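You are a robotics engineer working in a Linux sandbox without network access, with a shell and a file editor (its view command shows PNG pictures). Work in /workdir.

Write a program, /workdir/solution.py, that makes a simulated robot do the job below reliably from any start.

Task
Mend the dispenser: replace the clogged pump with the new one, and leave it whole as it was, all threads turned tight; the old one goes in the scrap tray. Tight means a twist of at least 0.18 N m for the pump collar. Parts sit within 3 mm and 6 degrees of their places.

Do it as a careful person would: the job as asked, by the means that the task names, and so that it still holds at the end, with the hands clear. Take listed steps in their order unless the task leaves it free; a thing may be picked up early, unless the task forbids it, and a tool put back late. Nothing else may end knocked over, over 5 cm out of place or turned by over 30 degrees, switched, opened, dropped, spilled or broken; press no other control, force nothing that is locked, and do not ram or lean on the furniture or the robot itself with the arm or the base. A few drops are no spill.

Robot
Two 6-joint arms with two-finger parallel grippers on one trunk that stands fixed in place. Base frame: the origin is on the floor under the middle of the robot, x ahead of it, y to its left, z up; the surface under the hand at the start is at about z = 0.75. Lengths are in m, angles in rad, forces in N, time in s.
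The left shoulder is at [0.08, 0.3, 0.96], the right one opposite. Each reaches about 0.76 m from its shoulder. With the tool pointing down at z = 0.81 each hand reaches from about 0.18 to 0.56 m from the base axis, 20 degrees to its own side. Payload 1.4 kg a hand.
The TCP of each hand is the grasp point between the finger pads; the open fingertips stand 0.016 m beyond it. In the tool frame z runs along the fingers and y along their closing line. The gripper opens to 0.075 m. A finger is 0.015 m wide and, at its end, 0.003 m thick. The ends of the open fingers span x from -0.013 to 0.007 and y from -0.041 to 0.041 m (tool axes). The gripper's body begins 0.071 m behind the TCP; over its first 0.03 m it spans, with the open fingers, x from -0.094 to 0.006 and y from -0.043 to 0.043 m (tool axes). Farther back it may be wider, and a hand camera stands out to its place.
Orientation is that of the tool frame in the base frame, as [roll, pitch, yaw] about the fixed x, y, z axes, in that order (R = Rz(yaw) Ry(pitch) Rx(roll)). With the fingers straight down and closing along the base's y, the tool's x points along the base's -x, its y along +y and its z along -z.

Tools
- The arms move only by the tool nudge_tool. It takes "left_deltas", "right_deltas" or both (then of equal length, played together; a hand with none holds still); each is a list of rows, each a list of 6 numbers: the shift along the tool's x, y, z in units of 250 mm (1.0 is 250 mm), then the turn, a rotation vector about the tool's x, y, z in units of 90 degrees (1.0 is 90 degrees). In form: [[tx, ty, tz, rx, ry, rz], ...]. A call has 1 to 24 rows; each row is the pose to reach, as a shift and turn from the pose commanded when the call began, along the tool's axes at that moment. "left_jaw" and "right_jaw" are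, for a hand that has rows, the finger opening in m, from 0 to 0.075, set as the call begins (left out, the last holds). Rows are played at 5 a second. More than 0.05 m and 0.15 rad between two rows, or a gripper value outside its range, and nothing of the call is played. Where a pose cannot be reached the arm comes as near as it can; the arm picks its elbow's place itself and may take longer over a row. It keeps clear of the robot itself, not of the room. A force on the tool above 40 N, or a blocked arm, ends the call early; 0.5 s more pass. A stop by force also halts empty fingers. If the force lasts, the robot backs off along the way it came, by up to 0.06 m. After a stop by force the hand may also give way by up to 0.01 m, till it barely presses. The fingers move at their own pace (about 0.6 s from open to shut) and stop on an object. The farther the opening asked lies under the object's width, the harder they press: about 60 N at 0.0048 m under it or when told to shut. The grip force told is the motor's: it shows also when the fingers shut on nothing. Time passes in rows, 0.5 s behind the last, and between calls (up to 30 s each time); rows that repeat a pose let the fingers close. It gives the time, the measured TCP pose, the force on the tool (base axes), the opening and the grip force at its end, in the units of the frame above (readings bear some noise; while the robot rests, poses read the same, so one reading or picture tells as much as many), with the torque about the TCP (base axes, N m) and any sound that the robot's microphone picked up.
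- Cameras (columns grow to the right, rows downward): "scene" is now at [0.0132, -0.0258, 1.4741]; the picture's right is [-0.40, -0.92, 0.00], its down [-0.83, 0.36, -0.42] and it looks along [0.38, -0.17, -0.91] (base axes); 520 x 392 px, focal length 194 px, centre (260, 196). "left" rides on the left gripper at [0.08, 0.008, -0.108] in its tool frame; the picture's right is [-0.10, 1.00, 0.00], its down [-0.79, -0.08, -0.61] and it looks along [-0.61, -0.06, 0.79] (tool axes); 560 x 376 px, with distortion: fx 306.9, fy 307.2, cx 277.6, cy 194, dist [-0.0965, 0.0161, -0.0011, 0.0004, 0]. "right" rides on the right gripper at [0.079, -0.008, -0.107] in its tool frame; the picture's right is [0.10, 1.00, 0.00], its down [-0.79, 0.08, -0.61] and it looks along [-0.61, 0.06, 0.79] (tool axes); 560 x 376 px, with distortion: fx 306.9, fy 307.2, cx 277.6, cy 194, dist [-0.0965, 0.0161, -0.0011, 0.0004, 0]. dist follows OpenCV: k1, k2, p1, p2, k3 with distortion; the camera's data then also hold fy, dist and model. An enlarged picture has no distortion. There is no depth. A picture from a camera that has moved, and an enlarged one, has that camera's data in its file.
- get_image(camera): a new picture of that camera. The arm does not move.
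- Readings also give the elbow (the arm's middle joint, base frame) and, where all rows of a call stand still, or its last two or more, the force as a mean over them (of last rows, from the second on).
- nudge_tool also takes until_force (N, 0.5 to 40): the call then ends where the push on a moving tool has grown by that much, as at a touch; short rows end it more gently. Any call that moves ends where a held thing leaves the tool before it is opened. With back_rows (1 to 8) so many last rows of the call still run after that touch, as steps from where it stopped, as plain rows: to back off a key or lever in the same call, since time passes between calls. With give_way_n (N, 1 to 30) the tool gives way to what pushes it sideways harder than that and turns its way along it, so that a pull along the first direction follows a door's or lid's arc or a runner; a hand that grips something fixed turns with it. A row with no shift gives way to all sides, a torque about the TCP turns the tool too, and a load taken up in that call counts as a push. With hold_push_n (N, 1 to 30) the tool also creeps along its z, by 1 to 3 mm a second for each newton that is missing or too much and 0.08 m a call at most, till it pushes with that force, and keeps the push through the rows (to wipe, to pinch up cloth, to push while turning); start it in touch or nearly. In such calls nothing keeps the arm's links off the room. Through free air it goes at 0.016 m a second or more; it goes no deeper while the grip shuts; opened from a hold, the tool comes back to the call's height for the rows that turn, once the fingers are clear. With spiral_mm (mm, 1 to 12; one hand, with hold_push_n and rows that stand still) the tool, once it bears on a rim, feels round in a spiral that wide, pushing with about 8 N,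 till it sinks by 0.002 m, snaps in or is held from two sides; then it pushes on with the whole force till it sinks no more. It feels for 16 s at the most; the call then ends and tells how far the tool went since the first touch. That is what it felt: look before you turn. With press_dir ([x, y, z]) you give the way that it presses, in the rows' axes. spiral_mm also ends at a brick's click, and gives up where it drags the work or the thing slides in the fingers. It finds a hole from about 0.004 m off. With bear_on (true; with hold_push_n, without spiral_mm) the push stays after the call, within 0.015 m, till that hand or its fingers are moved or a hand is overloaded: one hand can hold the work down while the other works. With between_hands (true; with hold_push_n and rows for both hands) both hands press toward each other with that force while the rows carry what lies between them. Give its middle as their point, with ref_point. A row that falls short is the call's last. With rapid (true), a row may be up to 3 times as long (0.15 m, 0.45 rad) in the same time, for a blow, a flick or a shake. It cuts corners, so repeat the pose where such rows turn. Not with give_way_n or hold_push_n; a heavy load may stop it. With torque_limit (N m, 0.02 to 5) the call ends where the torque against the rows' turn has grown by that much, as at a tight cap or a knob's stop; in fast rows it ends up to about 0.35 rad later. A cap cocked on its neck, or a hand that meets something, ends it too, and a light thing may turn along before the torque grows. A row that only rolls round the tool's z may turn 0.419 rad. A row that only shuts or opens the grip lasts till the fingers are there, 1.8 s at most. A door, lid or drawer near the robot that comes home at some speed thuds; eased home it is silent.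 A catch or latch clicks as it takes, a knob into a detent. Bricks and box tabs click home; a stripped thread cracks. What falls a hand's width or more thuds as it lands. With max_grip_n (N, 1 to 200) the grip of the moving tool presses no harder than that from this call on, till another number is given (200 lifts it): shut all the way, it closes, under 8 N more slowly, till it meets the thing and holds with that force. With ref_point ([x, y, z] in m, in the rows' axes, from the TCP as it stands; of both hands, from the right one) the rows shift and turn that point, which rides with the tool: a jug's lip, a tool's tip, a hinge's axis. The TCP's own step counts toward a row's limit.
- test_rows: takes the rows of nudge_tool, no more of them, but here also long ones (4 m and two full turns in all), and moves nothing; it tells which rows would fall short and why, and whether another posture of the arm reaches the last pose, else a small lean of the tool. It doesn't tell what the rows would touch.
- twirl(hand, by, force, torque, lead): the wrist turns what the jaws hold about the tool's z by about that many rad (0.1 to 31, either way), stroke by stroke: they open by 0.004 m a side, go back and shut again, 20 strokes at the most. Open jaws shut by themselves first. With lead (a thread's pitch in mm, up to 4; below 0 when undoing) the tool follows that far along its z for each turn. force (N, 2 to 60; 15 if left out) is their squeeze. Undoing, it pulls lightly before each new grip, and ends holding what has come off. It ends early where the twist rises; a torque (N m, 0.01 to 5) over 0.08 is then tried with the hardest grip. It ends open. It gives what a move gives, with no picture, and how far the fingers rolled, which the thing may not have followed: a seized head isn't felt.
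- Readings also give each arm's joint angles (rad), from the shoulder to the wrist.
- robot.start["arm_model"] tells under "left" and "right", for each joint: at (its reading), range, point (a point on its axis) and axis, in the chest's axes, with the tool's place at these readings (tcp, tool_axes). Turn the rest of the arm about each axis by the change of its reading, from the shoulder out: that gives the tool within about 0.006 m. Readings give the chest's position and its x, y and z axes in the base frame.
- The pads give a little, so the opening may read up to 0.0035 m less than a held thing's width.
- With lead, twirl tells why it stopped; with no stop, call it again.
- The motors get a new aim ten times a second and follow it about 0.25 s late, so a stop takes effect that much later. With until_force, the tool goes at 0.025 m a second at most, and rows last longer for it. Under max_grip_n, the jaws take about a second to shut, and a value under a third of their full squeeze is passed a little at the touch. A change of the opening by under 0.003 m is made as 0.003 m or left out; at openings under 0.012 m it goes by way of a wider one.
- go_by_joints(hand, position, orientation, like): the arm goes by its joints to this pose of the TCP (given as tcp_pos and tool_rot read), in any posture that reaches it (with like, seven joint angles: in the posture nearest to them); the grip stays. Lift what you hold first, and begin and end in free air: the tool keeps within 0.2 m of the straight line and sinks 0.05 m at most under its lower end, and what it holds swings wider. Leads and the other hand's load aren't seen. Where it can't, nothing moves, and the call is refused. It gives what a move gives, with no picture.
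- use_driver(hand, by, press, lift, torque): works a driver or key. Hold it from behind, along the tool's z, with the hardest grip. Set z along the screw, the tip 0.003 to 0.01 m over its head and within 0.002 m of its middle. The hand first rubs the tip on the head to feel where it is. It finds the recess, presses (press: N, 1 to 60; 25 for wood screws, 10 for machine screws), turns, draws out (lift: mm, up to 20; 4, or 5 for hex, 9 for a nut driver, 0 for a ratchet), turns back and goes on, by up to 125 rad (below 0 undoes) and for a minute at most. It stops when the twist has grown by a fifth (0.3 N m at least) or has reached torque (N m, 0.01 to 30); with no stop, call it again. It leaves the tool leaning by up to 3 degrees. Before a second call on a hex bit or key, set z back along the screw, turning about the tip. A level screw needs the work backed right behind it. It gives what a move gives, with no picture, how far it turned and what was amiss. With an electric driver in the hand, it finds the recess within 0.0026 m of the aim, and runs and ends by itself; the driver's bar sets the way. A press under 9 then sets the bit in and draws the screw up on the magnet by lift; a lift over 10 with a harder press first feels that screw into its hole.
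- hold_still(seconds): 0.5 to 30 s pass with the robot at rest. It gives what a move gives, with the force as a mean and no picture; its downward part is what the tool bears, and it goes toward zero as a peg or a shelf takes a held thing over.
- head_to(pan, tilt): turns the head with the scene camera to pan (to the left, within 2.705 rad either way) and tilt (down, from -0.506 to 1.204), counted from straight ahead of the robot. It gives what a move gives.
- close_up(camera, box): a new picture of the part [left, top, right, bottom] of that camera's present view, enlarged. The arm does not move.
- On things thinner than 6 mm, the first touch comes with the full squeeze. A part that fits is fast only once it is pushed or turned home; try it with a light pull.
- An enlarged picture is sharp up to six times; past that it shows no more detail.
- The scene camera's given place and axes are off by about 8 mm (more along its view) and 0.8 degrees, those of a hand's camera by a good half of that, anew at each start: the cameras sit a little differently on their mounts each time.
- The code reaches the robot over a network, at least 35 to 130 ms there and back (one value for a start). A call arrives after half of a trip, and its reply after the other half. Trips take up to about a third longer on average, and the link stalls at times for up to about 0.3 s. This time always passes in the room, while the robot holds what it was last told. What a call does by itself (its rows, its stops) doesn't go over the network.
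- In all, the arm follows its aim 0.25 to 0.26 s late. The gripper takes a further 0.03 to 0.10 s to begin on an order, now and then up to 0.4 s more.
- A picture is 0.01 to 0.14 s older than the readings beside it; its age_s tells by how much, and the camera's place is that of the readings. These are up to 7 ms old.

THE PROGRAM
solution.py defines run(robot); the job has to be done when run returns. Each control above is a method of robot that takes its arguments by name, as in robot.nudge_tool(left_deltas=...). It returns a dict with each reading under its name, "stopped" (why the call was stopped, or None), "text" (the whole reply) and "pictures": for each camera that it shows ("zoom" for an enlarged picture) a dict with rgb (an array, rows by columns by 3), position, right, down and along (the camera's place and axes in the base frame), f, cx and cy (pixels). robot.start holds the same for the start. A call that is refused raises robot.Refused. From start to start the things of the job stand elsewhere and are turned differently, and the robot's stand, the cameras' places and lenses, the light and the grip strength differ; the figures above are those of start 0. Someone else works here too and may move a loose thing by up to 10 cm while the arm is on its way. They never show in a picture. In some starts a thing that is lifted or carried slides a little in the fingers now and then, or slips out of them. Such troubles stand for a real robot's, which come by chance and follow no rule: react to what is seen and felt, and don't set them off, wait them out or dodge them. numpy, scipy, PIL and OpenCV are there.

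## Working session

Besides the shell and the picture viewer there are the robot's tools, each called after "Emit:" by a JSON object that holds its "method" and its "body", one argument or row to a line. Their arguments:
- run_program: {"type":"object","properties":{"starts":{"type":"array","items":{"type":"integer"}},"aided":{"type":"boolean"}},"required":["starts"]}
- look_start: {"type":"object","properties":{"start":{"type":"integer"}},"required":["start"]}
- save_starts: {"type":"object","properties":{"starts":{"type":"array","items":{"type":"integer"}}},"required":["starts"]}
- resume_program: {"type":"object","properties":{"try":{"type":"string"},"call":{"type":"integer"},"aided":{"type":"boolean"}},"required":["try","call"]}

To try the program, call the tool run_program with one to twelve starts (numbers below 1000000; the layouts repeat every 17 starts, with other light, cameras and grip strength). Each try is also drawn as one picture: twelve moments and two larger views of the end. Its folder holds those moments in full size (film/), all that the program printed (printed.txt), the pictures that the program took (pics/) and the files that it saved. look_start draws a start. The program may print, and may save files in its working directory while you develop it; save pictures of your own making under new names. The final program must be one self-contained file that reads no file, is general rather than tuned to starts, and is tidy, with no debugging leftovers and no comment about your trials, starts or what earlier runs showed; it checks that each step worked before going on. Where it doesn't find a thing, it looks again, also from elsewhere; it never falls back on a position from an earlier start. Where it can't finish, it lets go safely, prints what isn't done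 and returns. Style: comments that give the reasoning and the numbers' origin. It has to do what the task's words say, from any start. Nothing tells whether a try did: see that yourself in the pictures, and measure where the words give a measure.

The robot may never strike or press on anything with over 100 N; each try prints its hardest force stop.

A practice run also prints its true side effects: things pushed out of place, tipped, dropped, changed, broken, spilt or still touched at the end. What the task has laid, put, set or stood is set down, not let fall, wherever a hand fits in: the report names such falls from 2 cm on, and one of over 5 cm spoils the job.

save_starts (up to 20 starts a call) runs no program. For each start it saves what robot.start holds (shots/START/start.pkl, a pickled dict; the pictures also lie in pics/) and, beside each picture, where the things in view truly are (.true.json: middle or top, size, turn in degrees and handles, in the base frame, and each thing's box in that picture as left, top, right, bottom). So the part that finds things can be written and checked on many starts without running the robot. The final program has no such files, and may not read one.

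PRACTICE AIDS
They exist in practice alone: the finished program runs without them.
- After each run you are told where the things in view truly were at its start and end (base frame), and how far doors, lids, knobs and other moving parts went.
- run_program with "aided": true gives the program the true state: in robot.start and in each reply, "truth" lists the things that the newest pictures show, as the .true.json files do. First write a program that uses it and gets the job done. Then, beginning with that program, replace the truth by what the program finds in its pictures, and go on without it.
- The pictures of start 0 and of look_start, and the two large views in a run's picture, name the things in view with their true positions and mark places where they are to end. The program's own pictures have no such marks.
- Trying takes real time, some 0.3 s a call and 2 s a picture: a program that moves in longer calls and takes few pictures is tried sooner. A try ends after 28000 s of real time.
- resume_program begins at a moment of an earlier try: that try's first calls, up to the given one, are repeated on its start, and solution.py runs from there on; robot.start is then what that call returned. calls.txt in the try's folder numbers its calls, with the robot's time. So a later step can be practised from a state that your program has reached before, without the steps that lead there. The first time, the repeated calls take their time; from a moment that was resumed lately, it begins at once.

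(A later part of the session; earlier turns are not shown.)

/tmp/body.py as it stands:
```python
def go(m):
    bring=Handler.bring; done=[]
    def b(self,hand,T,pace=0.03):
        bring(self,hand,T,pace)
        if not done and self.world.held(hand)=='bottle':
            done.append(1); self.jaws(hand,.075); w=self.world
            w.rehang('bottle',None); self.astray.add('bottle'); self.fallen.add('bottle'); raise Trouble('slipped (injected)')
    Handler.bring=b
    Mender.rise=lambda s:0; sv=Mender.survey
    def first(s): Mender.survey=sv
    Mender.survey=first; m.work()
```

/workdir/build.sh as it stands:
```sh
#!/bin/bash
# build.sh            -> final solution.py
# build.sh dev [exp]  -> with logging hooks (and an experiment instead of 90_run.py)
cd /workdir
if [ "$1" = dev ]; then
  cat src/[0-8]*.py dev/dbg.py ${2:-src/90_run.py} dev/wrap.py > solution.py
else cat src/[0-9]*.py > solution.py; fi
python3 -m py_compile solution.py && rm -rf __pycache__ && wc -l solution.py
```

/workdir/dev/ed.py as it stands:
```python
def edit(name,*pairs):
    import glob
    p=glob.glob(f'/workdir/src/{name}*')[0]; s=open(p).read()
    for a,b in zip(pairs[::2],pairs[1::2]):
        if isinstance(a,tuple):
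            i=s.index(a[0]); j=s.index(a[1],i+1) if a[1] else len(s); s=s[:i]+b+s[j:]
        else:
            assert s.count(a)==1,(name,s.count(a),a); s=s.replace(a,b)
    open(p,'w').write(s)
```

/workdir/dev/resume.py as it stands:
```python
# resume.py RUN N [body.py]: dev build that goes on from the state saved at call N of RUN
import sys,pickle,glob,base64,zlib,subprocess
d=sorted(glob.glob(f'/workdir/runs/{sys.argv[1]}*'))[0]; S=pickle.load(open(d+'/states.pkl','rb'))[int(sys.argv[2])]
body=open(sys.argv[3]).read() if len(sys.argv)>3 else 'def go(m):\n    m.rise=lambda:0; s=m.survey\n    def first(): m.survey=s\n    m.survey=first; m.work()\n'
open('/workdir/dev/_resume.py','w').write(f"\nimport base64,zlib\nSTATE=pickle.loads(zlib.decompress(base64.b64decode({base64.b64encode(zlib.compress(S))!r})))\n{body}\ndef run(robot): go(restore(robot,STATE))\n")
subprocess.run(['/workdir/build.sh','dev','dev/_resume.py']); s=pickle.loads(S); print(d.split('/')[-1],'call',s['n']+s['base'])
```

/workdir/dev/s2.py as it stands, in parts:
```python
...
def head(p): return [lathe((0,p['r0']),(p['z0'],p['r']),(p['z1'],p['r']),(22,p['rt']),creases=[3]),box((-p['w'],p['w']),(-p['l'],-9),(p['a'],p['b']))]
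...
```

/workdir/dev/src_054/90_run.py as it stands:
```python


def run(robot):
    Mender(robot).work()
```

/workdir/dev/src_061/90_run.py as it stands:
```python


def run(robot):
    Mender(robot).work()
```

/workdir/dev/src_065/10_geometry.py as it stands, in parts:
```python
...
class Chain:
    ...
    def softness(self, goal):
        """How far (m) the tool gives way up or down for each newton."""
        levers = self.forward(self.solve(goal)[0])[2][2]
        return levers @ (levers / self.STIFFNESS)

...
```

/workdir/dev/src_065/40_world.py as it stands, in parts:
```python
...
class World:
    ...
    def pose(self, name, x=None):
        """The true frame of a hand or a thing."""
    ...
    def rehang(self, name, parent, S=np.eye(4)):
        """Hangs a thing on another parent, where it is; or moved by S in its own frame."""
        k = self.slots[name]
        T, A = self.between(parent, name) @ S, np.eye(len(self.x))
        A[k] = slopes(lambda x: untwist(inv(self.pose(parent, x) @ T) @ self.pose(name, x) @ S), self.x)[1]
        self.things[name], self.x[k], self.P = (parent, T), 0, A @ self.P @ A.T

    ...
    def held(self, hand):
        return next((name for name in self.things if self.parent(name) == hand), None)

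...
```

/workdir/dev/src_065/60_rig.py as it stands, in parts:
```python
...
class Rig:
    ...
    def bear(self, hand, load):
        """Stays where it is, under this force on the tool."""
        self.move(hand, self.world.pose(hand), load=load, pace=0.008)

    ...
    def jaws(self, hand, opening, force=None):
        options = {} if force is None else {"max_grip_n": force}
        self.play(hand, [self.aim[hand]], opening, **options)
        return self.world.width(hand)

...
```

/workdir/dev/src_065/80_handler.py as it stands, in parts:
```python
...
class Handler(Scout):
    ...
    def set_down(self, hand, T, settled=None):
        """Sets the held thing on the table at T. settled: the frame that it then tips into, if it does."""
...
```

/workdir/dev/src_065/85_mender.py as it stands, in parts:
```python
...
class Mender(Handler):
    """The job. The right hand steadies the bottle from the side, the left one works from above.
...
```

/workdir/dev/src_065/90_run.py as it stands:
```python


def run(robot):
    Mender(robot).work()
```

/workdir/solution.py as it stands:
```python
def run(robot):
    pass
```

Emit:
{"method": "resume_program", "body": {
  "try": "065_start126",
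  "call": 720
}}

```text
start 126: the program ran to its end; ended at 898 s after 0 calls; force stops 0; side effects: none; picture: runs/067_start126/film.png
truly, at the start (base frame, m): hand wash dispenser middle [0.3, 0.167, 0.81], turned -66.0 degrees; new pump middle [0.397, 0.393, 0.826], turned -59.0 degrees; pump head middle [0.296, 0.165, 0.904], turned -66.0 degrees; pump collar middle [0.3, 0.167, 0.867], turned -66.0 degrees; dust cover middle [0.3, 0.167, 0.884], turned -66.0 degrees; disp scrap top [0.347, -0.179, 0.754], turned -85.0 degrees; green spares tray middle [0.397, 0.393, 0.793], turned -59.0 degrees; scrap tray middle [0.347, -0.179, 0.759], turned -85.0 degrees; leaflet middle [0.648, 0.222, 0.883], turned -92.0 degrees; crumpled wet wipe middle [0.594, -0.176, 0.762], its own corners [[0.528, -0.137, 0.778], [0.56, -0.213, 0.753], [0.63, -0.23, 0.77], [0.619, -0.133, 0.753]], 54% lying open; fresh wet wipe middle [0.64, -0.291, 0.76], its own corners [[0.564, -0.272, 0.76], [0.565, -0.31, 0.76], [0.715, -0.31, 0.76], [0.714, -0.272, 0.76]], 65% lying open; pack of wet wipes middle [0.64, -0.292, 0.759]; plastic basket middle [0.673, -0.243, 0.788], turned -90.0 degrees; dish cloth middle [0.543, -0.592, 0.751], its own corners [[0.448, -0.493, 0.751], [0.443, -0.681, 0.751], [0.631, -0.688, 0.751], [0.637, -0.5, 0.751]], 100% lying open; folded wet wipe middle [0.708, -0.17, 0.755], its own corners [[0.675, -0.132, 0.753], [0.674, -0.132, 0.753], [0.675, -0.133, 0.754], [0.676, -0.132, 0.754]], 27% lying open; elbow rub bottle middle [0.801, 0.171, 0.815], turned -94.0 degrees
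truly, at the end (base frame, m): hand wash dispenser middle [0.398, 0.178, 0.81], turned -160.0 degrees; new pump middle [0.398, 0.178, 0.839], turned -96.0 degrees; pump head middle [0.397, 0.181, 0.904], turned -158.0 degrees; pump collar middle [0.398, 0.178, 0.867], turned -99.0 degrees; dust cover middle [0.398, 0.178, 0.884], turned 128.0 degrees; green spares tray middle [0.397, 0.393, 0.793], turned -59.0 degrees; leaflet middle [0.648, 0.222, 0.883], turned -92.0 degrees; scrap tray middle [0.347, -0.179, 0.759], turned -85.0 degrees; crumpled wet wipe middle [0.594, -0.176, 0.762], its own corners [[0.528, -0.137, 0.778], [0.56, -0.213, 0.753], [0.63, -0.23, 0.77], [0.619, -0.133, 0.753]], 54% lying open
```

Emit:
{"method": "resume_program", "body": {
  "try": "065_start126",
  "call": 738
}}

```text
start 126: the program ran to its end; ended at 925 s after 0 calls; force stops 0; side effects: disp bottle is still touched; picture: runs/068_start126/film.png
truly, at the start (base frame, m): hand wash dispenser middle [0.3, 0.167, 0.81], turned -66.0 degrees; new pump middle [0.397, 0.393, 0.826], turned -59.0 degrees; pump head middle [0.296, 0.165, 0.904], turned -66.0 degrees; pump collar middle [0.3, 0.167, 0.867], turned -66.0 degrees; dust cover middle [0.3, 0.167, 0.884], turned -66.0 degrees; disp scrap top [0.347, -0.179, 0.754], turned -85.0 degrees; green spares tray middle [0.397, 0.393, 0.793], turned -59.0 degrees; scrap tray middle [0.347, -0.179, 0.759], turned -85.0 degrees; leaflet middle [0.648, 0.222, 0.883], turned -92.0 degrees; crumpled wet wipe middle [0.594, -0.176, 0.762], its own corners [[0.528, -0.137, 0.778], [0.56, -0.213, 0.753], [0.63, -0.23, 0.77], [0.619, -0.133, 0.753]], 54% lying open; fresh wet wipe middle [0.64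, -0.291, 0.76], its own corners [[0.564, -0.272, 0.76], [0.565, -0.31, 0.76], [0.715, -0.31, 0.76], [0.714, -0.272, 0.76]], 65% lying open; pack of wet wipes middle [0.64, -0.292, 0.759]; plastic basket middle [0.673, -0.243, 0.788], turned -90.0 degrees; dish cloth middle [0.543, -0.592, 0.751], its own corners [[0.448, -0.493, 0.751], [0.443, -0.681, 0.751], [0.631, -0.688, 0.751], [0.637, -0.5, 0.751]], 100% lying open; folded wet wipe middle [0.708, -0.17, 0.755], its own corners [[0.675, -0.132, 0.753], [0.674, -0.132, 0.753], [0.675, -0.133, 0.754], [0.676, -0.132, 0.754]], 27% lying open; elbow rub bottle middle [0.801, 0.171, 0.815], turned -94.0 degrees
truly, at the end (base frame, m): hand wash dispenser middle [0.293, 0.172, 0.811], turned -65.0 degrees; new pump middle [0.293, 0.173, 0.839], turned -2.0 degrees; pump head middle [0.289, 0.17, 0.904], turned -64.0 degrees; pump collar middle [0.293, 0.172, 0.868], turned -5.0 degrees; dust cover middle [0.293, 0.172, 0.885], turned -138.0 degrees; clogged pump middle [0.346, -0.18, 0.764], turned -172.0 degrees; disp scrap top [0.347, -0.179, 0.754], turned -85.0 degrees; green spares tray middle [0.397, 0.393, 0.793], turned -59.0 degrees; leaflet middle [0.648, 0.222, 0.883], turned -92.0 degrees; scrap tray middle [0.347, -0.179, 0.759], turned -85.0 degrees
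```

```bash
cd /workdir; cat > /tmp/b.py <<'EOF'
def go(m):
    c=Rig.call
    def cc(self,name,**kw):
        r=c(self,name,**kw); T={t['name']:t for t in r.get('truth') or []}
        if 'pump head' in T and 'hand wash dispenser' in T:
            b=T['hand wash dispenser']; Log.say('    YAW',T['pump head']['yaw']-b['yaw'],'tilt',b['tilt'],b['centre'],b['foot_top_z'])
        return r
    Rig.call=cc
    def op(self,hand,onto=None,load=FREE):
        self.bear(hand,load); self.jaws(hand,0,3)
        Log.say('softness',self.world.chains[hand].softness(self.world.pose(hand)))
        for f in (2,4,6): self.bear(hand,f*UP)
        self.bear(hand,FREE)
        self.world.rehang('bottle',None); self.jaws(hand,0.075)
    Mender.open=op
    m.set_down('right',m.home)
EOF
python3 dev/resume.py 065_start126 723 /tmp/b.py
```

```text
2527 solution.py
065_start126 call 723
```

Emit:
{"method": "resume_program", "body": {
  "try": "065_start126",
  "call": 723,
  "aided": true
}}

```text
start 126: the program ran to its end; ended at 939 s after 30 calls; force stops 0; side effects: none; picture: runs/069_start126/film.png
truly, at the start (base frame, m): hand wash dispenser middle [0.3, 0.167, 0.81], turned -66.0 degrees; new pump middle [0.397, 0.393, 0.826], turned -59.0 degrees; pump head middle [0.296, 0.165, 0.904], turned -66.0 degrees; pump collar middle [0.3, 0.167, 0.867], turned -66.0 degrees; dust cover middle [0.3, 0.167, 0.884], turned -66.0 degrees; disp scrap top [0.347, -0.179, 0.754], turned -85.0 degrees; green spares tray middle [0.397, 0.393, 0.793], turned -59.0 degrees; scrap tray middle [0.347, -0.179, 0.759], turned -85.0 degrees; leaflet middle [0.648, 0.222, 0.883], turned -92.0 degrees; crumpled wet wipe middle [0.594, -0.176, 0.762], its own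 corners [[0.528, -0.137, 0.778], [0.56, -0.213, 0.753], [0.63, -0.23, 0.77], [0.619, -0.133, 0.753]], 54% lying open; fresh wet wipe middle [0.64, -0.291, 0.76], its own corners [[0.564, -0.272, 0.76], [0.565, -0.31, 0.76], [0.715, -0.31, 0.76], [0.714, -0.272, 0.76]], 65% lying open; pack of wet wipes middle [0.64, -0.292, 0.759]; plastic basket middle [0.673, -0.243, 0.788], turned -90.0 degrees; dish cloth middle [0.543, -0.592, 0.751], its own corners [[0.448, -0.493, 0.751], [0.443, -0.681, 0.751], [0.631, -0.688, 0.751], [0.637, -0.5, 0.751]], 100% lying open; folded wet wipe middle [0.708, -0.17, 0.755], its own corners [[0.675, -0.132, 0.753], [0.674, -0.132, 0.753], [0.675, -0.133, 0.754], [0.676, -0.132, 0.754]], 27% lying open; elbow rub bottle middle [0.801, 0.171, 0.815], turned -94.0 degrees
truly, at the end (base frame, m): hand wash dispenser middle [0.293, 0.174, 0.81], turned -66.0 degrees; new pump middle [0.294, 0.174, 0.839], turned -2.0 degrees; pump head middle [0.289, 0.173, 0.904], turned -65.0 degrees; pump collar middle [0.293, 0.174, 0.867], turned -5.0 degrees; dust cover middle [0.293, 0.174, 0.884], turned -138.0 degrees; clogged pump middle [0.346, -0.18, 0.764], turned -172.0 degrees; disp scrap top [0.347, -0.179, 0.754], turned -85.0 degrees; green spares tray middle [0.397, 0.393, 0.793], turned -59.0 degrees; scrap tray middle [0.347, -0.179, 0.759], turned -85.0 degrees; leaflet middle [0.648, 0.222, 0.883], turned -92.0 degrees; crumpled wet wipe middle [0.594, -0.176, 0.762], its own corners [[0.528, -0.137, 0.778], [0.56, -0.213, 0.753], [0.63, -0.23, 0.77], [0.619, -0.133, 0.753]], 54% lying open
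```

```bash
cd /workdir; grep -v look runs/069_start126/log.txt | cut -c1-165 | tail -42
```

```text
    YAW 2.0 tilt 1 [0.291, 0.171, 0.814] [0.753, 0.875]
 #10 t920 nudge r 2x[3.9, -0.7, 1.1, 0.0, -0.2, -0.4]  p [293.7, 170.6, 826.7] F [-0.9, -2.1, -2.2] Mz -0.03 w 57.7 g 33 
    YAW 1.0 tilt 0 [0.292, 0.172, 0.811] [0.75, 0.871]
 #11 t921 nudge r 2x[4.0, 0.2, 0.3, 0.3, 0.1, 0.4]  p [295.8, 172.4, 827.1] F [-1.9, -1.7, -1.1] Mz -0.05 w 57.7 g 34 
    YAW 1.0 tilt 1 [0.293, 0.174, 0.811] [0.75, 0.872]
 #12 t922 nudge r 2x[4.0, 2.8, -0.4, -0.0, 0.7, 0.5]  p [294.8, 172.9, 827.0] F [0.1, -0.7, -1.6] Mz -0.04 w 57.7 g 34 
    YAW 1.0 tilt 1 [0.293, 0.174, 0.811] [0.75, 0.872]
 #13 t923 nudge r 2x[4.3, 2.1, -1.2, -0.0, 0.7, 0.6]  p [294.6, 172.8, 826.9] F [-0.8, 0.0, -1.8] Mz -0.02 w 57.7 g 34 
    YAW 1.0 tilt 1 [0.293, 0.174, 0.811] [0.75, 0.872]
 #14 t924 nudge r 2x[4.3, 1.8, -1.2, 0.2, 0.6, 0.6]  p [295.7, 171.2, 826.7] F [0.7, 1.4, -0.5] Mz -0.02 w 57.7 g 34 
    YAW 1.0 tilt 1 [0.293, 0.174, 0.811] [0.75, 0.872]
 #15 t925 nudge r 2x[3.9, 2.1, 0.7, 0.1, 0.4, 1.0]  p [295.3, 170.9, 826.7] F [-0.7, 0.9, -0.8] Mz -0.01 w 57.7 g 34 
    YAW 1.0 tilt 1 [0.293, 0.173, 0.811] [0.75, 0.872]
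 #16 t926 nudge r 2x[3.9, 1.6, 0.9, 0.2, 0.3, 1.0]  p [294.1, 171.3, 826.2] F [-1.2, -0.3, 1.4] Mz 0.1 w 57.7 g 34 
    YAW 1.0 tilt 1 [0.293, 0.173, 0.811] [0.75, 0.872]
 #17 t926 nudge r 2x[4.1, 0.6, 0.1, 0.1, 0.3, 0.5]  p [295.2, 171.4, 825.9] F [-0.4, -0.1, 2.2] Mz 0.01 w 57.7 g 33 
    YAW 2.0 tilt 0 [0.293, 0.174, 0.811] [0.75, 0.871]
 #18 t928 nudge r 2x[4.0, 1.6, 0.5, -0.3, 0.2, 0.0]  p [295.5, 171.4, 826.1] F [-1.3, 1.2, 0.9] Mz -0.08 w 57.7 g 34 
    YAW 2.0 tilt 0 [0.293, 0.174, 0.811] [0.75, 0.871]
 #19 t928 nudge r 2x[4.0, 1.9, 0.6, -0.2, 0.3, 0.1]  p [293.7, 171.9, 825.3] F [1.3, -0.5, 4.8] Mz 0.03 w 57.7 g 34 
    YAW 1.0 tilt 0 [0.293, 0.173, 0.811] [0.75, 0.872]
LOWER -1.0
 #20 t929 nudge r 2x[-13.8, -3.8, -1.3, -0.1, -1.5, -0.6]  p [294.2, 171.7, 826.2] F [-0.8, -2.4, 1.8] Mz -0.01 w 57.7 g 34 
    YAW 1.0 tilt 1 [0.293, 0.173, 0.811] [0.75, 0.872]
 #21 t930 nudge r 1x[0.0, 0.0, 0.0, 0.0, 0.0, 0.0] {'max_grip_n': 3, 'right_jaw': 0.0} p [294.2, 171.7, 826.3] F [0.6, 0.6, 0.9] Mz 0.02 w 58.0 g 7 
    YAW 1.0 tilt 1 [0.293, 0.173, 0.811] [0.75, 0.872]
softness 0.006282210663609641
 #22 t931 nudge r 2x[12.5, 5.3, -1.1, 0.2, 1.2, 2.3]  p [295.5, 170.8, 825.3] F [-0.1, 0.6, 2.7] Mz -0.05 w 58.0 g 6 
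    YAW 1.0 tilt 0 [0.293, 0.173, 0.811] [0.75, 0.871]
 #23 t932 nudge r 2x[14.8, 4.8, -1.5, 0.2, 1.7, 2.9]  p [294.5, 171.7, 824.7] F [-0.3, -0.6, 5.0] Mz -0.02 w 58.0 g 7 
    YAW 1.0 tilt 0 [0.293, 0.174, 0.81] [0.75, 0.871]
 #24 t933 nudge r 2x[13.9, 6.1, 0.8, 0.0, 1.6, 2.7]  p [295.4, 170.8, 824.0] F [-3.1, -2.7, 7.7] Mz -0.14 w 58.0 g 7 
    YAW 1.0 tilt 0 [0.293, 0.174, 0.81] [0.75, 0.871]
 #25 t936 nudge r 8x[-40.9, -13.6, -1.5, -0.0, -4.6, -7.0]  p [296.3, 171.2, 825.9] F [-1.2, 0.2, -0.4] Mz 0.02 w 58.0 g 6 
    YAW 1.0 tilt 0 [0.293, 0.174, 0.81] [0.75, 0.871]
 #26 t936 nudge r 1x[0.0, 0.0, 0.0, 0.0, 0.0, 0.0] {'right_jaw': 0.075} p [295.7, 171.5, 825.5] F [-1.7, -0.4, 0.5] Mz 0.0 w 75.0 g 0 
    YAW 1.0 tilt 0 [0.293, 0.174, 0.81] [0.75, 0.871]
    YAW 1.0 tilt 0 [0.293, 0.174, 0.81] [0.75, 0.871]
    YAW 1.0 tilt 0 [0.293, 0.174, 0.81] [0.75, 0.871]
 #29 t939 nudge r 6x[-1.4, -1.2, -39.8, -0.3, 0.1, -0.5]  p [311.4, 137.5, 831.2] F [0.2, 0.3, -1.1] Mz -0.02 w 75.0 g 0 
    YAW 1.0 tilt 0 [0.293, 0.174, 0.81] [0.75, 0.871]
    YAW 1.0 tilt 0 [0.293, 0.174, 0.81] [0.75, 0.871]
```

```bash
cd /workdir/dev; cat > /tmp/e.py <<'EOF'
from ed import edit
edit('80',
'''            if self.world.held(hand) == "bottle":  # let go from a hard squeeze it rocks, which swings the loose head
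                self.jaws(hand, 0, 3)
''','''            if self.world.held(hand) == "bottle":
                # Let go on an edge or from a hard squeeze it rocks, which swings the loose head.
                self.jaws(hand, 0, 3)
                self.bear(hand, BOTTLE_WEIGHT * UP)
                self.bear(hand, load)
''')
EOF
PYTHONPATH=.:$PYTHONPATH python3 /tmp/e.py; cd ..; ./build.sh dev; rm -rf dev/src_065; cp -r src dev/src_070
```

```text
2513 solution.py
```

Emit:
{"method": "run_program", "body": {
  "starts": [128,129,130,131,132,133,134,135,136,137,138,139]
}}

```text
start 128: the program ran to its end; ended at 962 s after 804 calls; force stops 0; side effects: none; picture: runs/070_start128/film.png
truly, at the start (base frame, m): hand wash dispenser middle [0.505, 0.114, 0.81], turned -49.0 degrees; new pump middle [0.553, 0.345, 0.826], turned -94.0 degrees; pump head middle [0.502, 0.112, 0.904], turned -49.0 degrees; pump collar middle [0.505, 0.114, 0.867], turned -49.0 degrees; dust cover middle [0.505, 0.114, 0.884], turned -49.0 degrees; clogged pump middle [0.505, 0.114, 0.839], turned -49.0 degrees; disp scrap top [0.493, -0.332, 0.754], turned -81.0 degrees; scrap tray middle [0.493, -0.332, 0.759], turned -81.0 degrees; green spares tray middle [0.553, 0.345, 0.793], turned -94.0 degrees; leaflet middle [0.762, 0.21, 0.883], turned -89.0 degrees; crumpled wet wipe middle [0.744, -0.226, 0.762], its own corners [[0.678, -0.187, 0.778], [0.71, -0.263, 0.753], [0.78, -0.28, 0.77], [0.769, -0.183, 0.753]], 54% lying open; fresh wet wipe middle [0.79, -0.341, 0.76], its own corners [[0.714, -0.322, 0.76], [0.715, -0.36, 0.76], [0.865, -0.36, 0.76], [0.864, -0.322, 0.76]], 65% lying open; pack of wet wipes middle [0.79, -0.342, 0.759]; plastic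 basket middle [0.823, -0.293, 0.788], turned -90.0 degrees
truly, at the end (base frame, m): hand wash dispenser middle [0.505, 0.115, 0.81], turned -49.0 degrees; new pump middle [0.505, 0.114, 0.839], turned -180.0 degrees; pump head middle [0.502, 0.111, 0.904], turned -50.0 degrees; pump collar middle [0.505, 0.115, 0.867], turned -20.0 degrees; dust cover middle [0.505, 0.115, 0.884], turned -74.0 degrees; clogged pump middle [0.495, -0.332, 0.764], turned -9.0 degrees; disp scrap top [0.493, -0.332, 0.754], turned -81.0 degrees; scrap tray middle [0.493, -0.332, 0.759], turned -81.0 degrees; green spares tray middle [0.552, 0.344, 0.793], turned -94.0 degrees
the dispenser is mended

start 129: the program ran to its end; ended at 1011 s after 783 calls; force stops 0; side effects: none; picture: runs/070_start129/film.png
truly, at the start (base frame, m): hand wash dispenser middle [0.462, 0.227, 0.81], turned -67.0 degrees; new pump middle [0.579, 0.306, 0.826], turned -84.0 degrees; pump head middle [0.458, 0.225, 0.904], turned -67.0 degrees; pump collar middle [0.462, 0.227, 0.867], turned -67.0 degrees; dust cover middle [0.462, 0.227, 0.884], turned -67.0 degrees; clogged pump middle [0.462, 0.227, 0.839], turned -67.0 degrees; disp scrap top [0.465, -0.294, 0.754], turned -64.0 degrees; scrap tray middle [0.465, -0.294, 0.759], turned -64.0 degrees; green spares tray middle [0.579, 0.306, 0.793], turned -84.0 degrees; crumpled wet wipe middle [0.694, -0.176, 0.762], its own corners [[0.628, -0.137, 0.778], [0.66, -0.213, 0.753], [0.73, -0.23, 0.77], [0.719, -0.133, 0.753]], 54% lying open; fresh wet wipe middle [0.74, -0.291, 0.76], its own corners [[0.664, -0.272, 0.76], [0.665, -0.31, 0.76], [0.815, -0.31, 0.76], [0.814, -0.272, 0.76]], 65% lying open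; pack of wet wipes middle [0.74, -0.292, 0.759]; plastic basket middle [0.773, -0.243, 0.788], turned -90.0 degrees; dish cloth middle [0.643, -0.592, 0.751], its own corners [[0.548, -0.493, 0.751], [0.543, -0.681, 0.751], [0.731, -0.688, 0.751], [0.737, -0.5, 0.751]], 100% lying open; folded wet wipe middle [0.808, -0.17, 0.755], its own corners [[0.775, -0.132, 0.753], [0.774, -0.132, 0.753], [0.775, -0.133, 0.754], [0.776, -0.132, 0.754]], 27% lying open
truly, at the end (base frame, m): hand wash dispenser middle [0.471, 0.234, 0.81], turned -67.0 degrees; new pump middle [0.471, 0.234, 0.839], turned -175.0 degrees; pump head middle [0.467, 0.232, 0.904], turned -64.0 degrees; pump collar middle [0.471, 0.234, 0.867], turned -3.0 degrees; dust cover middle [0.471, 0.234, 0.884], turned -85.0 degrees; clogged pump middle [0.465, -0.298, 0.764], turned -8.0 degrees; disp scrap top [0.465, -0.294, 0.754], turned -64.0 degrees; scrap tray middle [0.465, -0.294, 0.759], turned -64.0 degrees; green spares tray middle [0.579, 0.306, 0.793], turned -84.0 degrees
the head is not where it was; looking again
the dispenser is mended

start 130: the program ran to its end; ended at 967 s after 775 calls; force stops 0; side effects: none; picture: runs/070_start130/film.png
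truly, at the start (base frame, m): hand wash dispenser middle [0.531, 0.244, 0.81], turned -48.0 degrees; pump head middle [0.528, 0.241, 0.904], turned -48.0 degrees; pump collar middle [0.531, 0.244, 0.867], turned -48.0 degrees; dust cover middle [0.531, 0.244, 0.884], turned -48.0 degrees; clogged pump middle [0.531, 0.244, 0.839], turned -48.0 degrees; disp scrap top [0.415, -0.298, 0.754], turned -118.0 degrees; scrap tray middle [0.415, -0.298, 0.759], turned -118.0 degrees; green spares tray middle [0.5, 0.4, 0.793], turned -96.0 degrees; crumpled wet wipe middle [0.644, -0.176, 0.762], its own corners [[0.578, -0.137, 0.778], [0.61, -0.213, 0.753], [0.68, -0.23, 0.77], [0.669, -0.133, 0.753]], 54% lying open; fresh wet wipe middle [0.69, -0.291, 0.76], its own corners [[0.614, -0.272, 0.76], [0.615, -0.31, 0.76], [0.765, -0.31, 0.76], [0.764, -0.272, 0.76]], 65% lying open; pack of wet wipes middle [0.69, -0.292, 0.759]; leaflet middle [0.701, 0.131, 0.883], turned -93.0 degrees; plastic basket middle [0.723, -0.243, 0.788], turned -90.0 degrees; dish cloth middle [0.593, -0.592, 0.751], its own corners [[0.498, -0.493, 0.751], [0.493, -0.681, 0.751], [0.681, -0.688, 0.751], [0.687, -0.5, 0.751]], 100% lying open; folded wet wipe middle [0.758, -0.17, 0.755], its own corners [[0.725, -0.132, 0.753], [0.724, -0.132, 0.753], [0.725, -0.133, 0.754], [0.726, -0.132, 0.754]], 27% lying open
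truly, at the end (base frame, m): hand wash dispenser middle [0.536, 0.244, 0.81], turned -50.0 degrees; new pump middle [0.536, 0.245, 0.839], turned -132.0 degrees; pump head middle [0.534, 0.242, 0.904], turned -47.0 degrees; pump collar middle [0.536, 0.244, 0.867], turned -51.0 degrees; dust cover middle [0.536, 0.244, 0.884], turned -84.0 degrees; clogged pump middle [0.417, -0.301, 0.764], turned -16.0 degrees; disp scrap top [0.415, -0.298, 0.754], turned -118.0 degrees; scrap tray middle [0.415, -0.298, 0.759], turned -118.0 degrees; green spares tray middle [0.499, 0.4, 0.793], turned -96.0 degrees; dish cloth middle [0.593, -0.592, 0.751], its own corners [[0.498, -0.493, 0.751], [0.493, -0.681, 0.751], [0.681, -0.688, 0.751], [0.687, -0.5, 0.751]], 100% lying open
the dispenser is mended

start 131: the program ran to its end; ended at 995 s after 776 calls; force stops 0; side effects: none; picture: runs/070_start131/film.png
truly, at the start (base frame, m): hand wash dispenser middle [0.417, -0.098, 0.81], turned -54.0 degrees; new pump middle [0.393, 0.188, 0.826], turned -77.0 degrees; pump head middle [0.413, -0.101, 0.904], turned -54.0 degrees; pump collar middle [0.417, -0.098, 0.867], turned -54.0 degrees; dust cover middle [0.417, -0.098, 0.884], turned -54.0 degrees; disp scrap top [0.377, -0.457, 0.754], turned -99.0 degrees; green spares tray middle [0.393, 0.188, 0.793], turned -77.0 degrees; scrap tray middle [0.377, -0.457, 0.759], turned -99.0 degrees; crumpled wet wipe middle [0.594, -0.326, 0.762], its own corners [[0.528, -0.287, 0.778], [0.56, -0.363, 0.753], [0.63, -0.38, 0.77], [0.619, -0.283, 0.753]], 54% lying open; pack of wet wipes middle [0.64, -0.442, 0.759]; plastic basket middle [0.673, -0.393, 0.788], turned -90.0 degrees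; folded wet wipe middle [0.708, -0.32, 0.755], its own corners [[0.675, -0.282, 0.753], [0.674, -0.282, 0.753], [0.675, -0.283, 0.754], [0.676, -0.282, 0.754]], 27% lying open; leaflet middle [0.646, 0.023, 0.883], turned -90.0 degrees
truly, at the end (base frame, m): hand wash dispenser middle [0.421, -0.101, 0.81], turned -54.0 degrees; new pump middle [0.422, -0.101, 0.839], turned -81.0 degrees; pump head middle [0.418, -0.104, 0.904], turned -54.0 degrees; pump collar middle [0.421, -0.101, 0.867], turned -97.0 degrees; dust cover middle [0.421, -0.101, 0.884], turned -101.0 degrees; clogged pump middle [0.38, -0.453, 0.764], turned 170.0 degrees; disp scrap top [0.376, -0.457, 0.754], turned -100.0 degrees; scrap tray middle [0.376, -0.457, 0.759], turned -100.0 degrees; green spares tray middle [0.393, 0.189, 0.793], turned -77.0 degrees; crumpled wet wipe middle [0.594, -0.326, 0.762], its own corners [[0.528, -0.287, 0.778], [0.56, -0.363, 0.753], [0.63, -0.38, 0.77], [0.619, -0.283, 0.753]], 54% lying open
truly, parts that move: spray bottle trigger turns from 0 (shut) to 20 (open) degrees: -0 at the start, -0 to -0 on the way, -0 at the end
the dispenser is mended

start 132: the program ran to its end; ended at 961 s after 784 calls; force stops 0; side effects: none; picture: runs/070_start132/film.png
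truly, at the start (base frame, m): hand wash dispenser middle [0.489, 0.082, 0.81], turned -160.0 degrees; new pump middle [0.491, 0.288, 0.826], turned -67.0 degrees; pump head middle [0.488, 0.086, 0.904], turned -160.0 degrees; pump collar middle [0.489, 0.082, 0.867], turned -160.0 degrees; dust cover middle [0.489, 0.082, 0.884], turned -160.0 degrees; clogged pump middle [0.489, 0.082, 0.839], turned -160.0 degrees; disp scrap top [0.371, -0.328, 0.754], turned -84.0 degrees; scrap tray middle [0.371, -0.328, 0.759], turned -84.0 degrees; green spares tray middle [0.491, 0.288, 0.793], turned -67.0 degrees; crumpled wet wipe middle [0.644, -0.276, 0.762], its own corners [[0.578, -0.237, 0.778], [0.61, -0.313, 0.753], [0.68, -0.33, 0.77], [0.669, -0.233, 0.753]], 54% lying open; fresh wet wipe middle [0.69, -0.391, 0.76], its own corners [[0.614, -0.372, 0.76], [0.615, -0.41, 0.76], [0.765, -0.41, 0.76], [0.764, -0.372, 0.76]], 65% lying open; pack of wet wipes middle [0.69, -0.392, 0.759]; plastic basket middle [0.723, -0.343, 0.788], turned -90.0 degrees; folded wet wipe middle [0.758, -0.27, 0.755], its own corners [[0.725, -0.232, 0.753], [0.724, -0.232, 0.753], [0.725, -0.233, 0.754], [0.726, -0.232, 0.754]], 27% lying open; leaflet middle [0.709, 0.031, 0.883], turned -91.0 degrees
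truly, at the end (base frame, m): hand wash dispenser middle [0.489, 0.073, 0.81], turned -162.0 degrees; new pump middle [0.49, 0.072, 0.839], turned -109.0 degrees; pump head middle [0.488, 0.076, 0.904], turned -160.0 degrees; pump collar middle [0.489, 0.073, 0.867], turned -151.0 degrees; dust cover middle [0.489, 0.073, 0.884], turned 159.0 degrees; clogged pump middle [0.378, -0.326, 0.764], turned 18.0 degrees; disp scrap top [0.371, -0.328, 0.754], turned -84.0 degrees; scrap tray middle [0.371, -0.328, 0.759], turned -84.0 degrees; green spares tray middle [0.49, 0.288, 0.793], turned -67.0 degrees
the dispenser is mended

start 133: the program ran to its end; ended at 1252 s after 1000 calls; force stops 0; side effects: none; picture: runs/070_start133/film.png
truly, at the start (base frame, m): hand wash dispenser middle [0.451, 0.198, 0.81], turned -114.0 degrees; new pump middle [0.425, 0.348, 0.826], turned -80.0 degrees; pump head middle [0.447, 0.2, 0.904], turned -114.0 degrees; pump collar middle [0.451, 0.198, 0.867], turned -114.0 degrees; dust cover middle [0.451, 0.198, 0.884], turned -114.0 degrees; disp scrap top [0.33, -0.266, 0.754], turned -120.0 degrees; scrap tray middle [0.33, -0.266, 0.759], turned -120.0 degrees; green spares tray middle [0.425, 0.348, 0.793], turned -80.0 degrees; crumpled wet wipe middle [0.594, -0.176, 0.762], its own corners [[0.528, -0.137, 0.778], [0.56, -0.213, 0.753], [0.63, -0.23, 0.77], [0.619, -0.133, 0.753]], 54% lying open; fresh wet wipe middle [0.64, -0.291, 0.76], its own corners [[0.564, -0.272, 0.76], [0.565, -0.31, 0.76], [0.715, -0.31, 0.76], [0.714, -0.272, 0.76]], 65% lying open; pack of wet wipes middle [0.64, -0.292, 0.759]; plastic basket middle [0.673, -0.243, 0.788], turned -90.0 degrees; leaflet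 middle [0.611, 0.161, 0.883], turned -90.0 degrees; dish cloth middle [0.543, -0.592, 0.751], its own corners [[0.448, -0.493, 0.751], [0.443, -0.681, 0.751], [0.631, -0.688, 0.751], [0.637, -0.5, 0.751]], 100% lying open; folded wet wipe middle [0.708, -0.17, 0.755], its own corners [[0.675, -0.132, 0.753], [0.674, -0.132, 0.753], [0.675, -0.133, 0.754], [0.676, -0.132, 0.754]], 27% lying open
truly, at the end (base frame, m): hand wash dispenser middle [0.463, 0.193, 0.81], turned -115.0 degrees; new pump middle [0.463, 0.194, 0.839], turned -52.0 degrees; pump head middle [0.459, 0.196, 0.904], turned -114.0 degrees; pump collar middle [0.463, 0.193, 0.867], turned -173.0 degrees; dust cover middle [0.463, 0.193, 0.884], turned -137.0 degrees; clogged pump middle [0.322, -0.266, 0.764], turned 153.0 degrees; disp scrap top [0.328, -0.265, 0.754], turned -119.0 degrees; green spares tray middle [0.424, 0.348, 0.793], turned -80.0 degrees; scrap tray middle [0.328, -0.265, 0.759], turned -119.0 degrees; dish cloth middle [0.543, -0.592, 0.751], its own corners [[0.448, -0.493, 0.751], [0.443, -0.681, 0.751], [0.631, -0.688, 0.751], [0.637, -0.5, 0.751]], 100% lying open
truly, parts that move: spray bottle trigger turns from 0 (shut) to 20 (open) degrees: -0 at the start, -0 to -0 on the way, -0 at the end
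the head is not where it was; looking again
the left hand was stopped: stopped in row 7 (left hand): the held thing left the tool; the commanded pose is now the measured one; looking again
the dispenser is mended

start 134: the program ran to its end; ended at 939 s after 713 calls; force stops 0; side effects: none; picture: runs/070_start134/film.png
truly, at the start (base frame, m): hand wash dispenser middle [0.394, 0.18, 0.81], turned -31.0 degrees; new pump middle [0.465, 0.445, 0.826], turned -74.0 degrees; pump head middle [0.392, 0.176, 0.904], turned -31.0 degrees; pump collar middle [0.394, 0.18, 0.867], turned -31.0 degrees; dust cover middle [0.394, 0.18, 0.884], turned -31.0 degrees; clogged pump middle [0.394, 0.18, 0.839], turned -31.0 degrees; disp scrap top [0.43, -0.233, 0.754], turned -79.0 degrees; scrap tray middle [0.43, -0.233, 0.759], turned -79.0 degrees; green spares tray middle [0.465, 0.445, 0.793], turned -74.0 degrees; leaflet middle [0.68, 0.179, 0.883], turned -86.0 degrees; fresh wet wipe middle [0.69, -0.241, 0.76], its own corners [[0.614, -0.222, 0.76], [0.615, -0.26, 0.76], [0.765, -0.26, 0.76], [0.764, -0.222, 0.76]], 65% lying open; pack of wet wipes middle [0.69, -0.242, 0.759]; crumpled wet wipe middle [0.644, -0.126, 0.762], its own corners [[0.578, -0.087, 0.778], [0.61, -0.163, 0.753], [0.68, -0.18, 0.77], [0.669, -0.083, 0.753]], 54% lying open; dish cloth middle [0.593, -0.542, 0.751], its own corners [[0.498, -0.443, 0.751], [0.493, -0.631, 0.751], [0.681, -0.638, 0.751], [0.687, -0.45, 0.751]], 100% lying open; plastic basket middle [0.723, -0.193, 0.788], turned -90.0 degrees; folded wet wipe middle [0.758, -0.12, 0.755], its own corners [[0.725, -0.082, 0.753], [0.724, -0.082, 0.753], [0.725, -0.083, 0.754], [0.726,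 -0.082, 0.754]], 27% lying open
truly, at the end (base frame, m): hand wash dispenser middle [0.395, 0.183, 0.81], turned -33.0 degrees; new pump middle [0.396, 0.183, 0.839], turned -93.0 degrees; pump head middle [0.393, 0.18, 0.904], turned -32.0 degrees; pump collar middle [0.395, 0.183, 0.867], turned -31.0 degrees; dust cover middle [0.395, 0.183, 0.884], turned -61.0 degrees; clogged pump middle [0.424, -0.237, 0.764], turned -12.0 degrees; disp scrap top [0.43, -0.233, 0.754], turned -79.0 degrees; green spares tray middle [0.464, 0.444, 0.793], turned -74.0 degrees; scrap tray middle [0.43, -0.233, 0.759], turned -79.0 degrees; dish cloth middle [0.593, -0.542, 0.751], its own corners [[0.498, -0.443, 0.751], [0.493, -0.631, 0.751], [0.681, -0.638, 0.751], [0.687, -0.45, 0.751]], 100% lying open
truly, parts that move: spray bottle trigger turns from 0 (shut) to 20 (open) degrees: -0 at the start, -0 to -0 on the way, -0 at the end
the dispenser is mended

start 135: the program ran to its end; ended at 973 s after 729 calls; force stops 0; side effects: none; picture: runs/070_start135/film.png
truly, at the start (base frame, m): hand wash dispenser middle [0.364, 0.158, 0.81], turned -74.0 degrees; new pump middle [0.429, 0.296, 0.826], turned -56.0 degrees; pump head middle [0.36, 0.157, 0.904], turned -74.0 degrees; pump collar middle [0.364, 0.158, 0.867], turned -74.0 degrees; dust cover middle [0.364, 0.158, 0.884], turned -74.0 degrees; clogged pump middle [0.364, 0.158, 0.839], turned -74.0 degrees; disp scrap top [0.381, -0.265, 0.754], turned -72.0 degrees; green spares tray middle [0.429, 0.296, 0.793], turned -56.0 degrees; scrap tray middle [0.381, -0.265, 0.759], turned -72.0 degrees; crumpled wet wipe middle [0.594, -0.276, 0.762], its own corners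 [[0.528, -0.237, 0.778], [0.56, -0.313, 0.753], [0.63, -0.33, 0.77], [0.619, -0.233, 0.753]], 54% lying open; fresh wet wipe middle [0.64, -0.391, 0.76], its own corners [[0.564, -0.372, 0.76], [0.565, -0.41, 0.76], [0.715, -0.41, 0.76], [0.714, -0.372, 0.76]], 65% lying open; pack of wet wipes middle [0.64, -0.392, 0.759]; leaflet middle [0.624, 0.113, 0.883], turned -90.0 degrees; plastic basket middle [0.673, -0.343, 0.788], turned -90.0 degrees; folded wet wipe middle [0.708, -0.27, 0.755], its own corners [[0.675, -0.232, 0.753], [0.674, -0.232, 0.753], [0.675, -0.233, 0.754], [0.676, -0.232, 0.754]], 27% lying open; dish cloth middle [0.543, -0.692, 0.751], its own corners [[0.448, -0.593, 0.751], [0.443, -0.781, 0.751], [0.631, -0.788, 0.751], [0.637, -0.6, 0.751]], 100% lying open
truly, at the end (base frame, m): hand wash dispenser middle [0.368, 0.155, 0.81], turned -74.0 degrees; new pump middle [0.368, 0.155, 0.839], turned -100.0 degrees; pump head middle [0.363, 0.154, 0.904], turned -73.0 degrees; pump collar middle [0.368, 0.155, 0.867], turned -107.0 degrees; dust cover middle [0.368, 0.155, 0.884], turned -142.0 degrees; clogged pump middle [0.383, -0.27, 0.764], turned -1.0 degrees; disp scrap top [0.381, -0.265, 0.754], turned -72.0 degrees; green spares tray middle [0.428, 0.296, 0.793], turned -56.0 degrees; scrap tray middle [0.381, -0.265, 0.759], turned -72.0 degrees; crumpled wet wipe middle [0.594, -0.276, 0.762], its own corners [[0.528, -0.237, 0.778], [0.56, -0.313, 0.753], [0.63, -0.33, 0.77], [0.619, -0.233, 0.753]], 54% lying open; fresh wet wipe middle [0.64, -0.391, 0.76], its own corners [[0.564, -0.372, 0.76], [0.565, -0.41, 0.76], [0.715, -0.41, 0.76], [0.714, -0.372, 0.76]], 65% lying open; pack of wet wipes middle [0.64, -0.392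, 0.759]
the dispenser is mended

start 136: the program ran to its end; ended at 930 s after 728 calls; force stops 0; side effects: none; picture: runs/070_start136/film.png
truly, at the start (base frame, m): hand wash dispenser middle [0.384, -0.127, 0.81], turned -57.0 degrees; new pump middle [0.422, 0.195, 0.826], turned -82.0 degrees; pump head middle [0.38, -0.129, 0.904], turned -57.0 degrees; pump collar middle [0.384, -0.127, 0.867], turned -57.0 degrees; dust cover middle [0.384, -0.127, 0.884], turned -57.0 degrees; disp scrap top [0.345, -0.354, 0.754], turned -127.0 degrees; scrap tray middle [0.345, -0.354, 0.759], turned -127.0 degrees; green spares tray middle [0.422, 0.195, 0.793], turned -82.0 degrees; crumpled wet wipe middle [0.594, -0.326, 0.762], its own corners [[0.528, -0.287, 0.778], [0.56, -0.363, 0.753], [0.63, -0.38, 0.77], [0.619, -0.283, 0.753]], 54% lying open; pack of wet wipes middle [0.64, -0.442, 0.759]; plastic basket middle [0.673, -0.393, 0.788], turned -90.0 degrees; folded wet wipe middle [0.708, -0.32, 0.755], its own corners [[0.675, -0.282, 0.753], [0.674, -0.282, 0.753], [0.675, -0.283, 0.754], [0.676, -0.282, 0.754]], 27% lying open; leaflet middle [0.634, -0.027, 0.883], turned -85.0 degrees
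truly, at the end (base frame, m): hand wash dispenser middle [0.381, -0.125, 0.81], turned -58.0 degrees; new pump middle [0.381, -0.126, 0.839], turned -79.0 degrees; pump head middle [0.378, -0.128, 0.904], turned -57.0 degrees; pump collar middle [0.381, -0.125, 0.867], turned -52.0 degrees; dust cover middle [0.381, -0.125, 0.884], turned -93.0 degrees; clogged pump middle [0.343, -0.355, 0.764], turned -23.0 degrees; disp scrap top [0.345, -0.354, 0.754], turned -127.0 degrees; scrap tray middle [0.345, -0.354, 0.759], turned -127.0 degrees; green spares tray middle [0.421, 0.195, 0.793], turned -82.0 degrees; crumpled wet wipe middle [0.594, -0.326, 0.762], its own corners [[0.528, -0.287, 0.778], [0.56, -0.363, 0.753], [0.63, -0.38, 0.77], [0.619, -0.283, 0.753]], 54% lying open
the dispenser is mended

start 137: the program ran to its end; ended at 1014 s after 764 calls; force stops 0; side effects: none; picture: runs/070_start137/film.png
truly, at the start (base frame, m): hand wash dispenser middle [0.407, 0.029, 0.81], turned -51.0 degrees; new pump middle [0.49, 0.33, 0.826], turned -56.0 degrees; pump head middle [0.404, 0.027, 0.904], turned -51.0 degrees; pump collar middle [0.407, 0.029, 0.867], turned -51.0 degrees; dust cover middle [0.407, 0.029, 0.884], turned -51.0 degrees; disp scrap top [0.433, -0.36, 0.754], turned -69.0 degrees; scrap tray middle [0.433, -0.36, 0.759], turned -69.0 degrees; green spares tray middle [0.49, 0.33, 0.793], turned -56.0 degrees; crumpled wet wipe middle [0.694, -0.226, 0.762], its own corners [[0.628, -0.187, 0.778], [0.66, -0.263, 0.753], [0.73, -0.28, 0.77], [0.719, -0.183, 0.753]], 54% lying open; fresh wet wipe middle [0.74, -0.341, 0.76], its own corners [[0.664, -0.322, 0.76], [0.665, -0.36, 0.76], [0.815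, -0.36, 0.76], [0.814, -0.322, 0.76]], 65% lying open; pack of wet wipes middle [0.74, -0.342, 0.759]; plastic basket middle [0.773, -0.293, 0.788], turned -90.0 degrees; leaflet middle [0.75, 0.085, 0.883], turned -85.0 degrees; folded wet wipe middle [0.808, -0.22, 0.755], its own corners [[0.775, -0.182, 0.753], [0.774, -0.182, 0.753], [0.775, -0.183, 0.754], [0.776, -0.182, 0.754]], 27% lying open; dish cloth middle [0.643, -0.642, 0.751], its own corners [[0.548, -0.543, 0.751], [0.543, -0.731, 0.751], [0.731, -0.738, 0.751], [0.737, -0.55, 0.751]], 100% lying open
truly, at the end (base frame, m): hand wash dispenser middle [0.413, 0.027, 0.81], turned -52.0 degrees; new pump middle [0.413, 0.027, 0.839], turned -81.0 degrees; pump head middle [0.41, 0.025, 0.904], turned -50.0 degrees; pump collar middle [0.413, 0.027, 0.867], turned 11.0 degrees; dust cover middle [0.413, 0.027, 0.884], turned -78.0 degrees; clogged pump middle [0.435, -0.36, 0.764], turned -178.0 degrees; disp scrap top [0.433, -0.36, 0.754], turned -69.0 degrees; scrap tray middle [0.433, -0.36, 0.759], turned -69.0 degrees; green spares tray middle [0.49, 0.33, 0.793], turned -56.0 degrees
truly, parts that move: spray bottle trigger turns from 0 (shut) to 20 (open) degrees: -0 at the start, -0 to -0 on the way, -0 at the end
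the dispenser is mended

start 138: the program ran to its end; ended at 1003 s after 756 calls; force stops 0; side effects: none; picture: runs/070_start138/film.png
truly, at the start (base frame, m): hand wash dispenser middle [0.459, 0.171, 0.81], turned -164.0 degrees; new pump middle [0.447, 0.327, 0.826], turned -67.0 degrees; pump head middle [0.458, 0.175, 0.904], turned -164.0 degrees; pump collar middle [0.459, 0.171, 0.867], turned -164.0 degrees; dust cover middle [0.459, 0.171, 0.884], turned -164.0 degrees; clogged pump middle [0.459, 0.171, 0.839], turned -164.0 degrees; disp scrap top [0.367, -0.294, 0.754], turned -105.0 degrees; green spares tray middle [0.446, 0.327, 0.793], turned -67.0 degrees; scrap tray middle [0.367, -0.294, 0.759], turned -105.0 degrees; crumpled wet wipe middle [0.644, -0.226, 0.762], its own corners [[0.578, -0.187, 0.778], [0.61, -0.263, 0.753], [0.68, -0.28, 0.77], [0.669, -0.183, 0.753]], 54% lying open; fresh wet wipe middle [0.69, -0.341, 0.76], its own corners [[0.614, -0.322, 0.76], [0.615, -0.36, 0.76], [0.765, -0.36, 0.76], [0.764, -0.322, 0.76]], 65% lying open; pack of wet wipes middle [0.69, -0.342, 0.759]; plastic basket middle [0.723, -0.293, 0.788], turned -90.0 degrees; leaflet middle [0.719, 0.16, 0.883], turned -90.0 degrees; folded wet wipe middle [0.758, -0.22, 0.755], its own corners [[0.725, -0.182, 0.753], [0.724, -0.182, 0.753], [0.725, -0.183, 0.754], [0.726, -0.182, 0.754]], 27% lying open; dish cloth middle [0.593, -0.642, 0.751], its own corners [[0.498, -0.543, 0.751], [0.493, -0.731, 0.751], [0.681, -0.738, 0.751], [0.687, -0.55, 0.751]], 100% lying open
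truly, at the end (base frame, m): hand wash dispenser middle [0.47, 0.171, 0.81], turned -164.0 degrees; new pump middle [0.469, 0.171, 0.839], turned -112.0 degrees; pump head middle [0.469, 0.175, 0.904], turned -164.0 degrees; pump collar middle [0.47, 0.171, 0.867], turned -170.0 degrees; dust cover middle [0.47, 0.171, 0.884], turned 155.0 degrees; clogged pump middle [0.366, -0.297, 0.764], turned 174.0 degrees; disp scrap top [0.367, -0.295, 0.754], turned -105.0 degrees; scrap tray middle [0.367, -0.295, 0.759], turned -105.0 degrees; green spares tray middle [0.445, 0.326, 0.793], turned -67.0 degrees
the collar is not where it was; looking again
the dispenser is mended

start 139: the program ran to its end; ended at 988 s after 761 calls; force stops 0; side effects: none; picture: runs/070_start139/film.png
truly, at the start (base frame, m): hand wash dispenser middle [0.434, -0.132, 0.81], turned -73.0 degrees; new pump middle [0.547, 0.206, 0.826], turned -64.0 degrees; pump head middle [0.43, -0.133, 0.904], turned -73.0 degrees; pump collar middle [0.434, -0.132, 0.867], turned -73.0 degrees; dust cover middle [0.434, -0.132, 0.884], turned -73.0 degrees; clogged pump middle [0.434, -0.132, 0.839], turned -73.0 degrees; disp scrap top [0.478, -0.396, 0.754], turned -74.0 degrees; scrap tray middle [0.478, -0.396, 0.759], turned -74.0 degrees; green spares tray middle [0.547, 0.206, 0.793], turned -64.0 degrees; crumpled wet wipe middle [0.694, -0.326, 0.762], its own corners [[0.628, -0.287, 0.778], [0.66, -0.363, 0.753], [0.73, -0.38, 0.77], [0.719, -0.283, 0.753]], 54% lying open; pack of wet wipes middle [0.74, -0.442, 0.759]; plastic basket middle [0.773, -0.393, 0.788], turned -90.0 degrees; folded wet wipe middle [0.808, -0.32, 0.755], its own corners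 [[0.775, -0.282, 0.753], [0.774, -0.282, 0.753], [0.775, -0.283, 0.754], [0.776, -0.282, 0.754]], 27% lying open; leaflet middle [0.754, 0.03, 0.883], turned -93.0 degrees
truly, at the end (base frame, m): hand wash dispenser middle [0.433, -0.136, 0.81], turned -74.0 degrees; new pump middle [0.433, -0.136, 0.839], turned -155.0 degrees; pump head middle [0.429, -0.138, 0.904], turned -73.0 degrees; pump collar middle [0.433, -0.136, 0.867], turned -57.0 degrees; dust cover middle [0.433, -0.136, 0.884], turned -100.0 degrees; clogged pump middle [0.473, -0.397, 0.764], turned -21.0 degrees; disp scrap top [0.478, -0.397, 0.754], turned -74.0 degrees; scrap tray middle [0.478, -0.397, 0.759], turned -74.0 degrees; green spares tray middle [0.547, 0.206, 0.793], turned -64.0 degrees
the dispenser is mended
```

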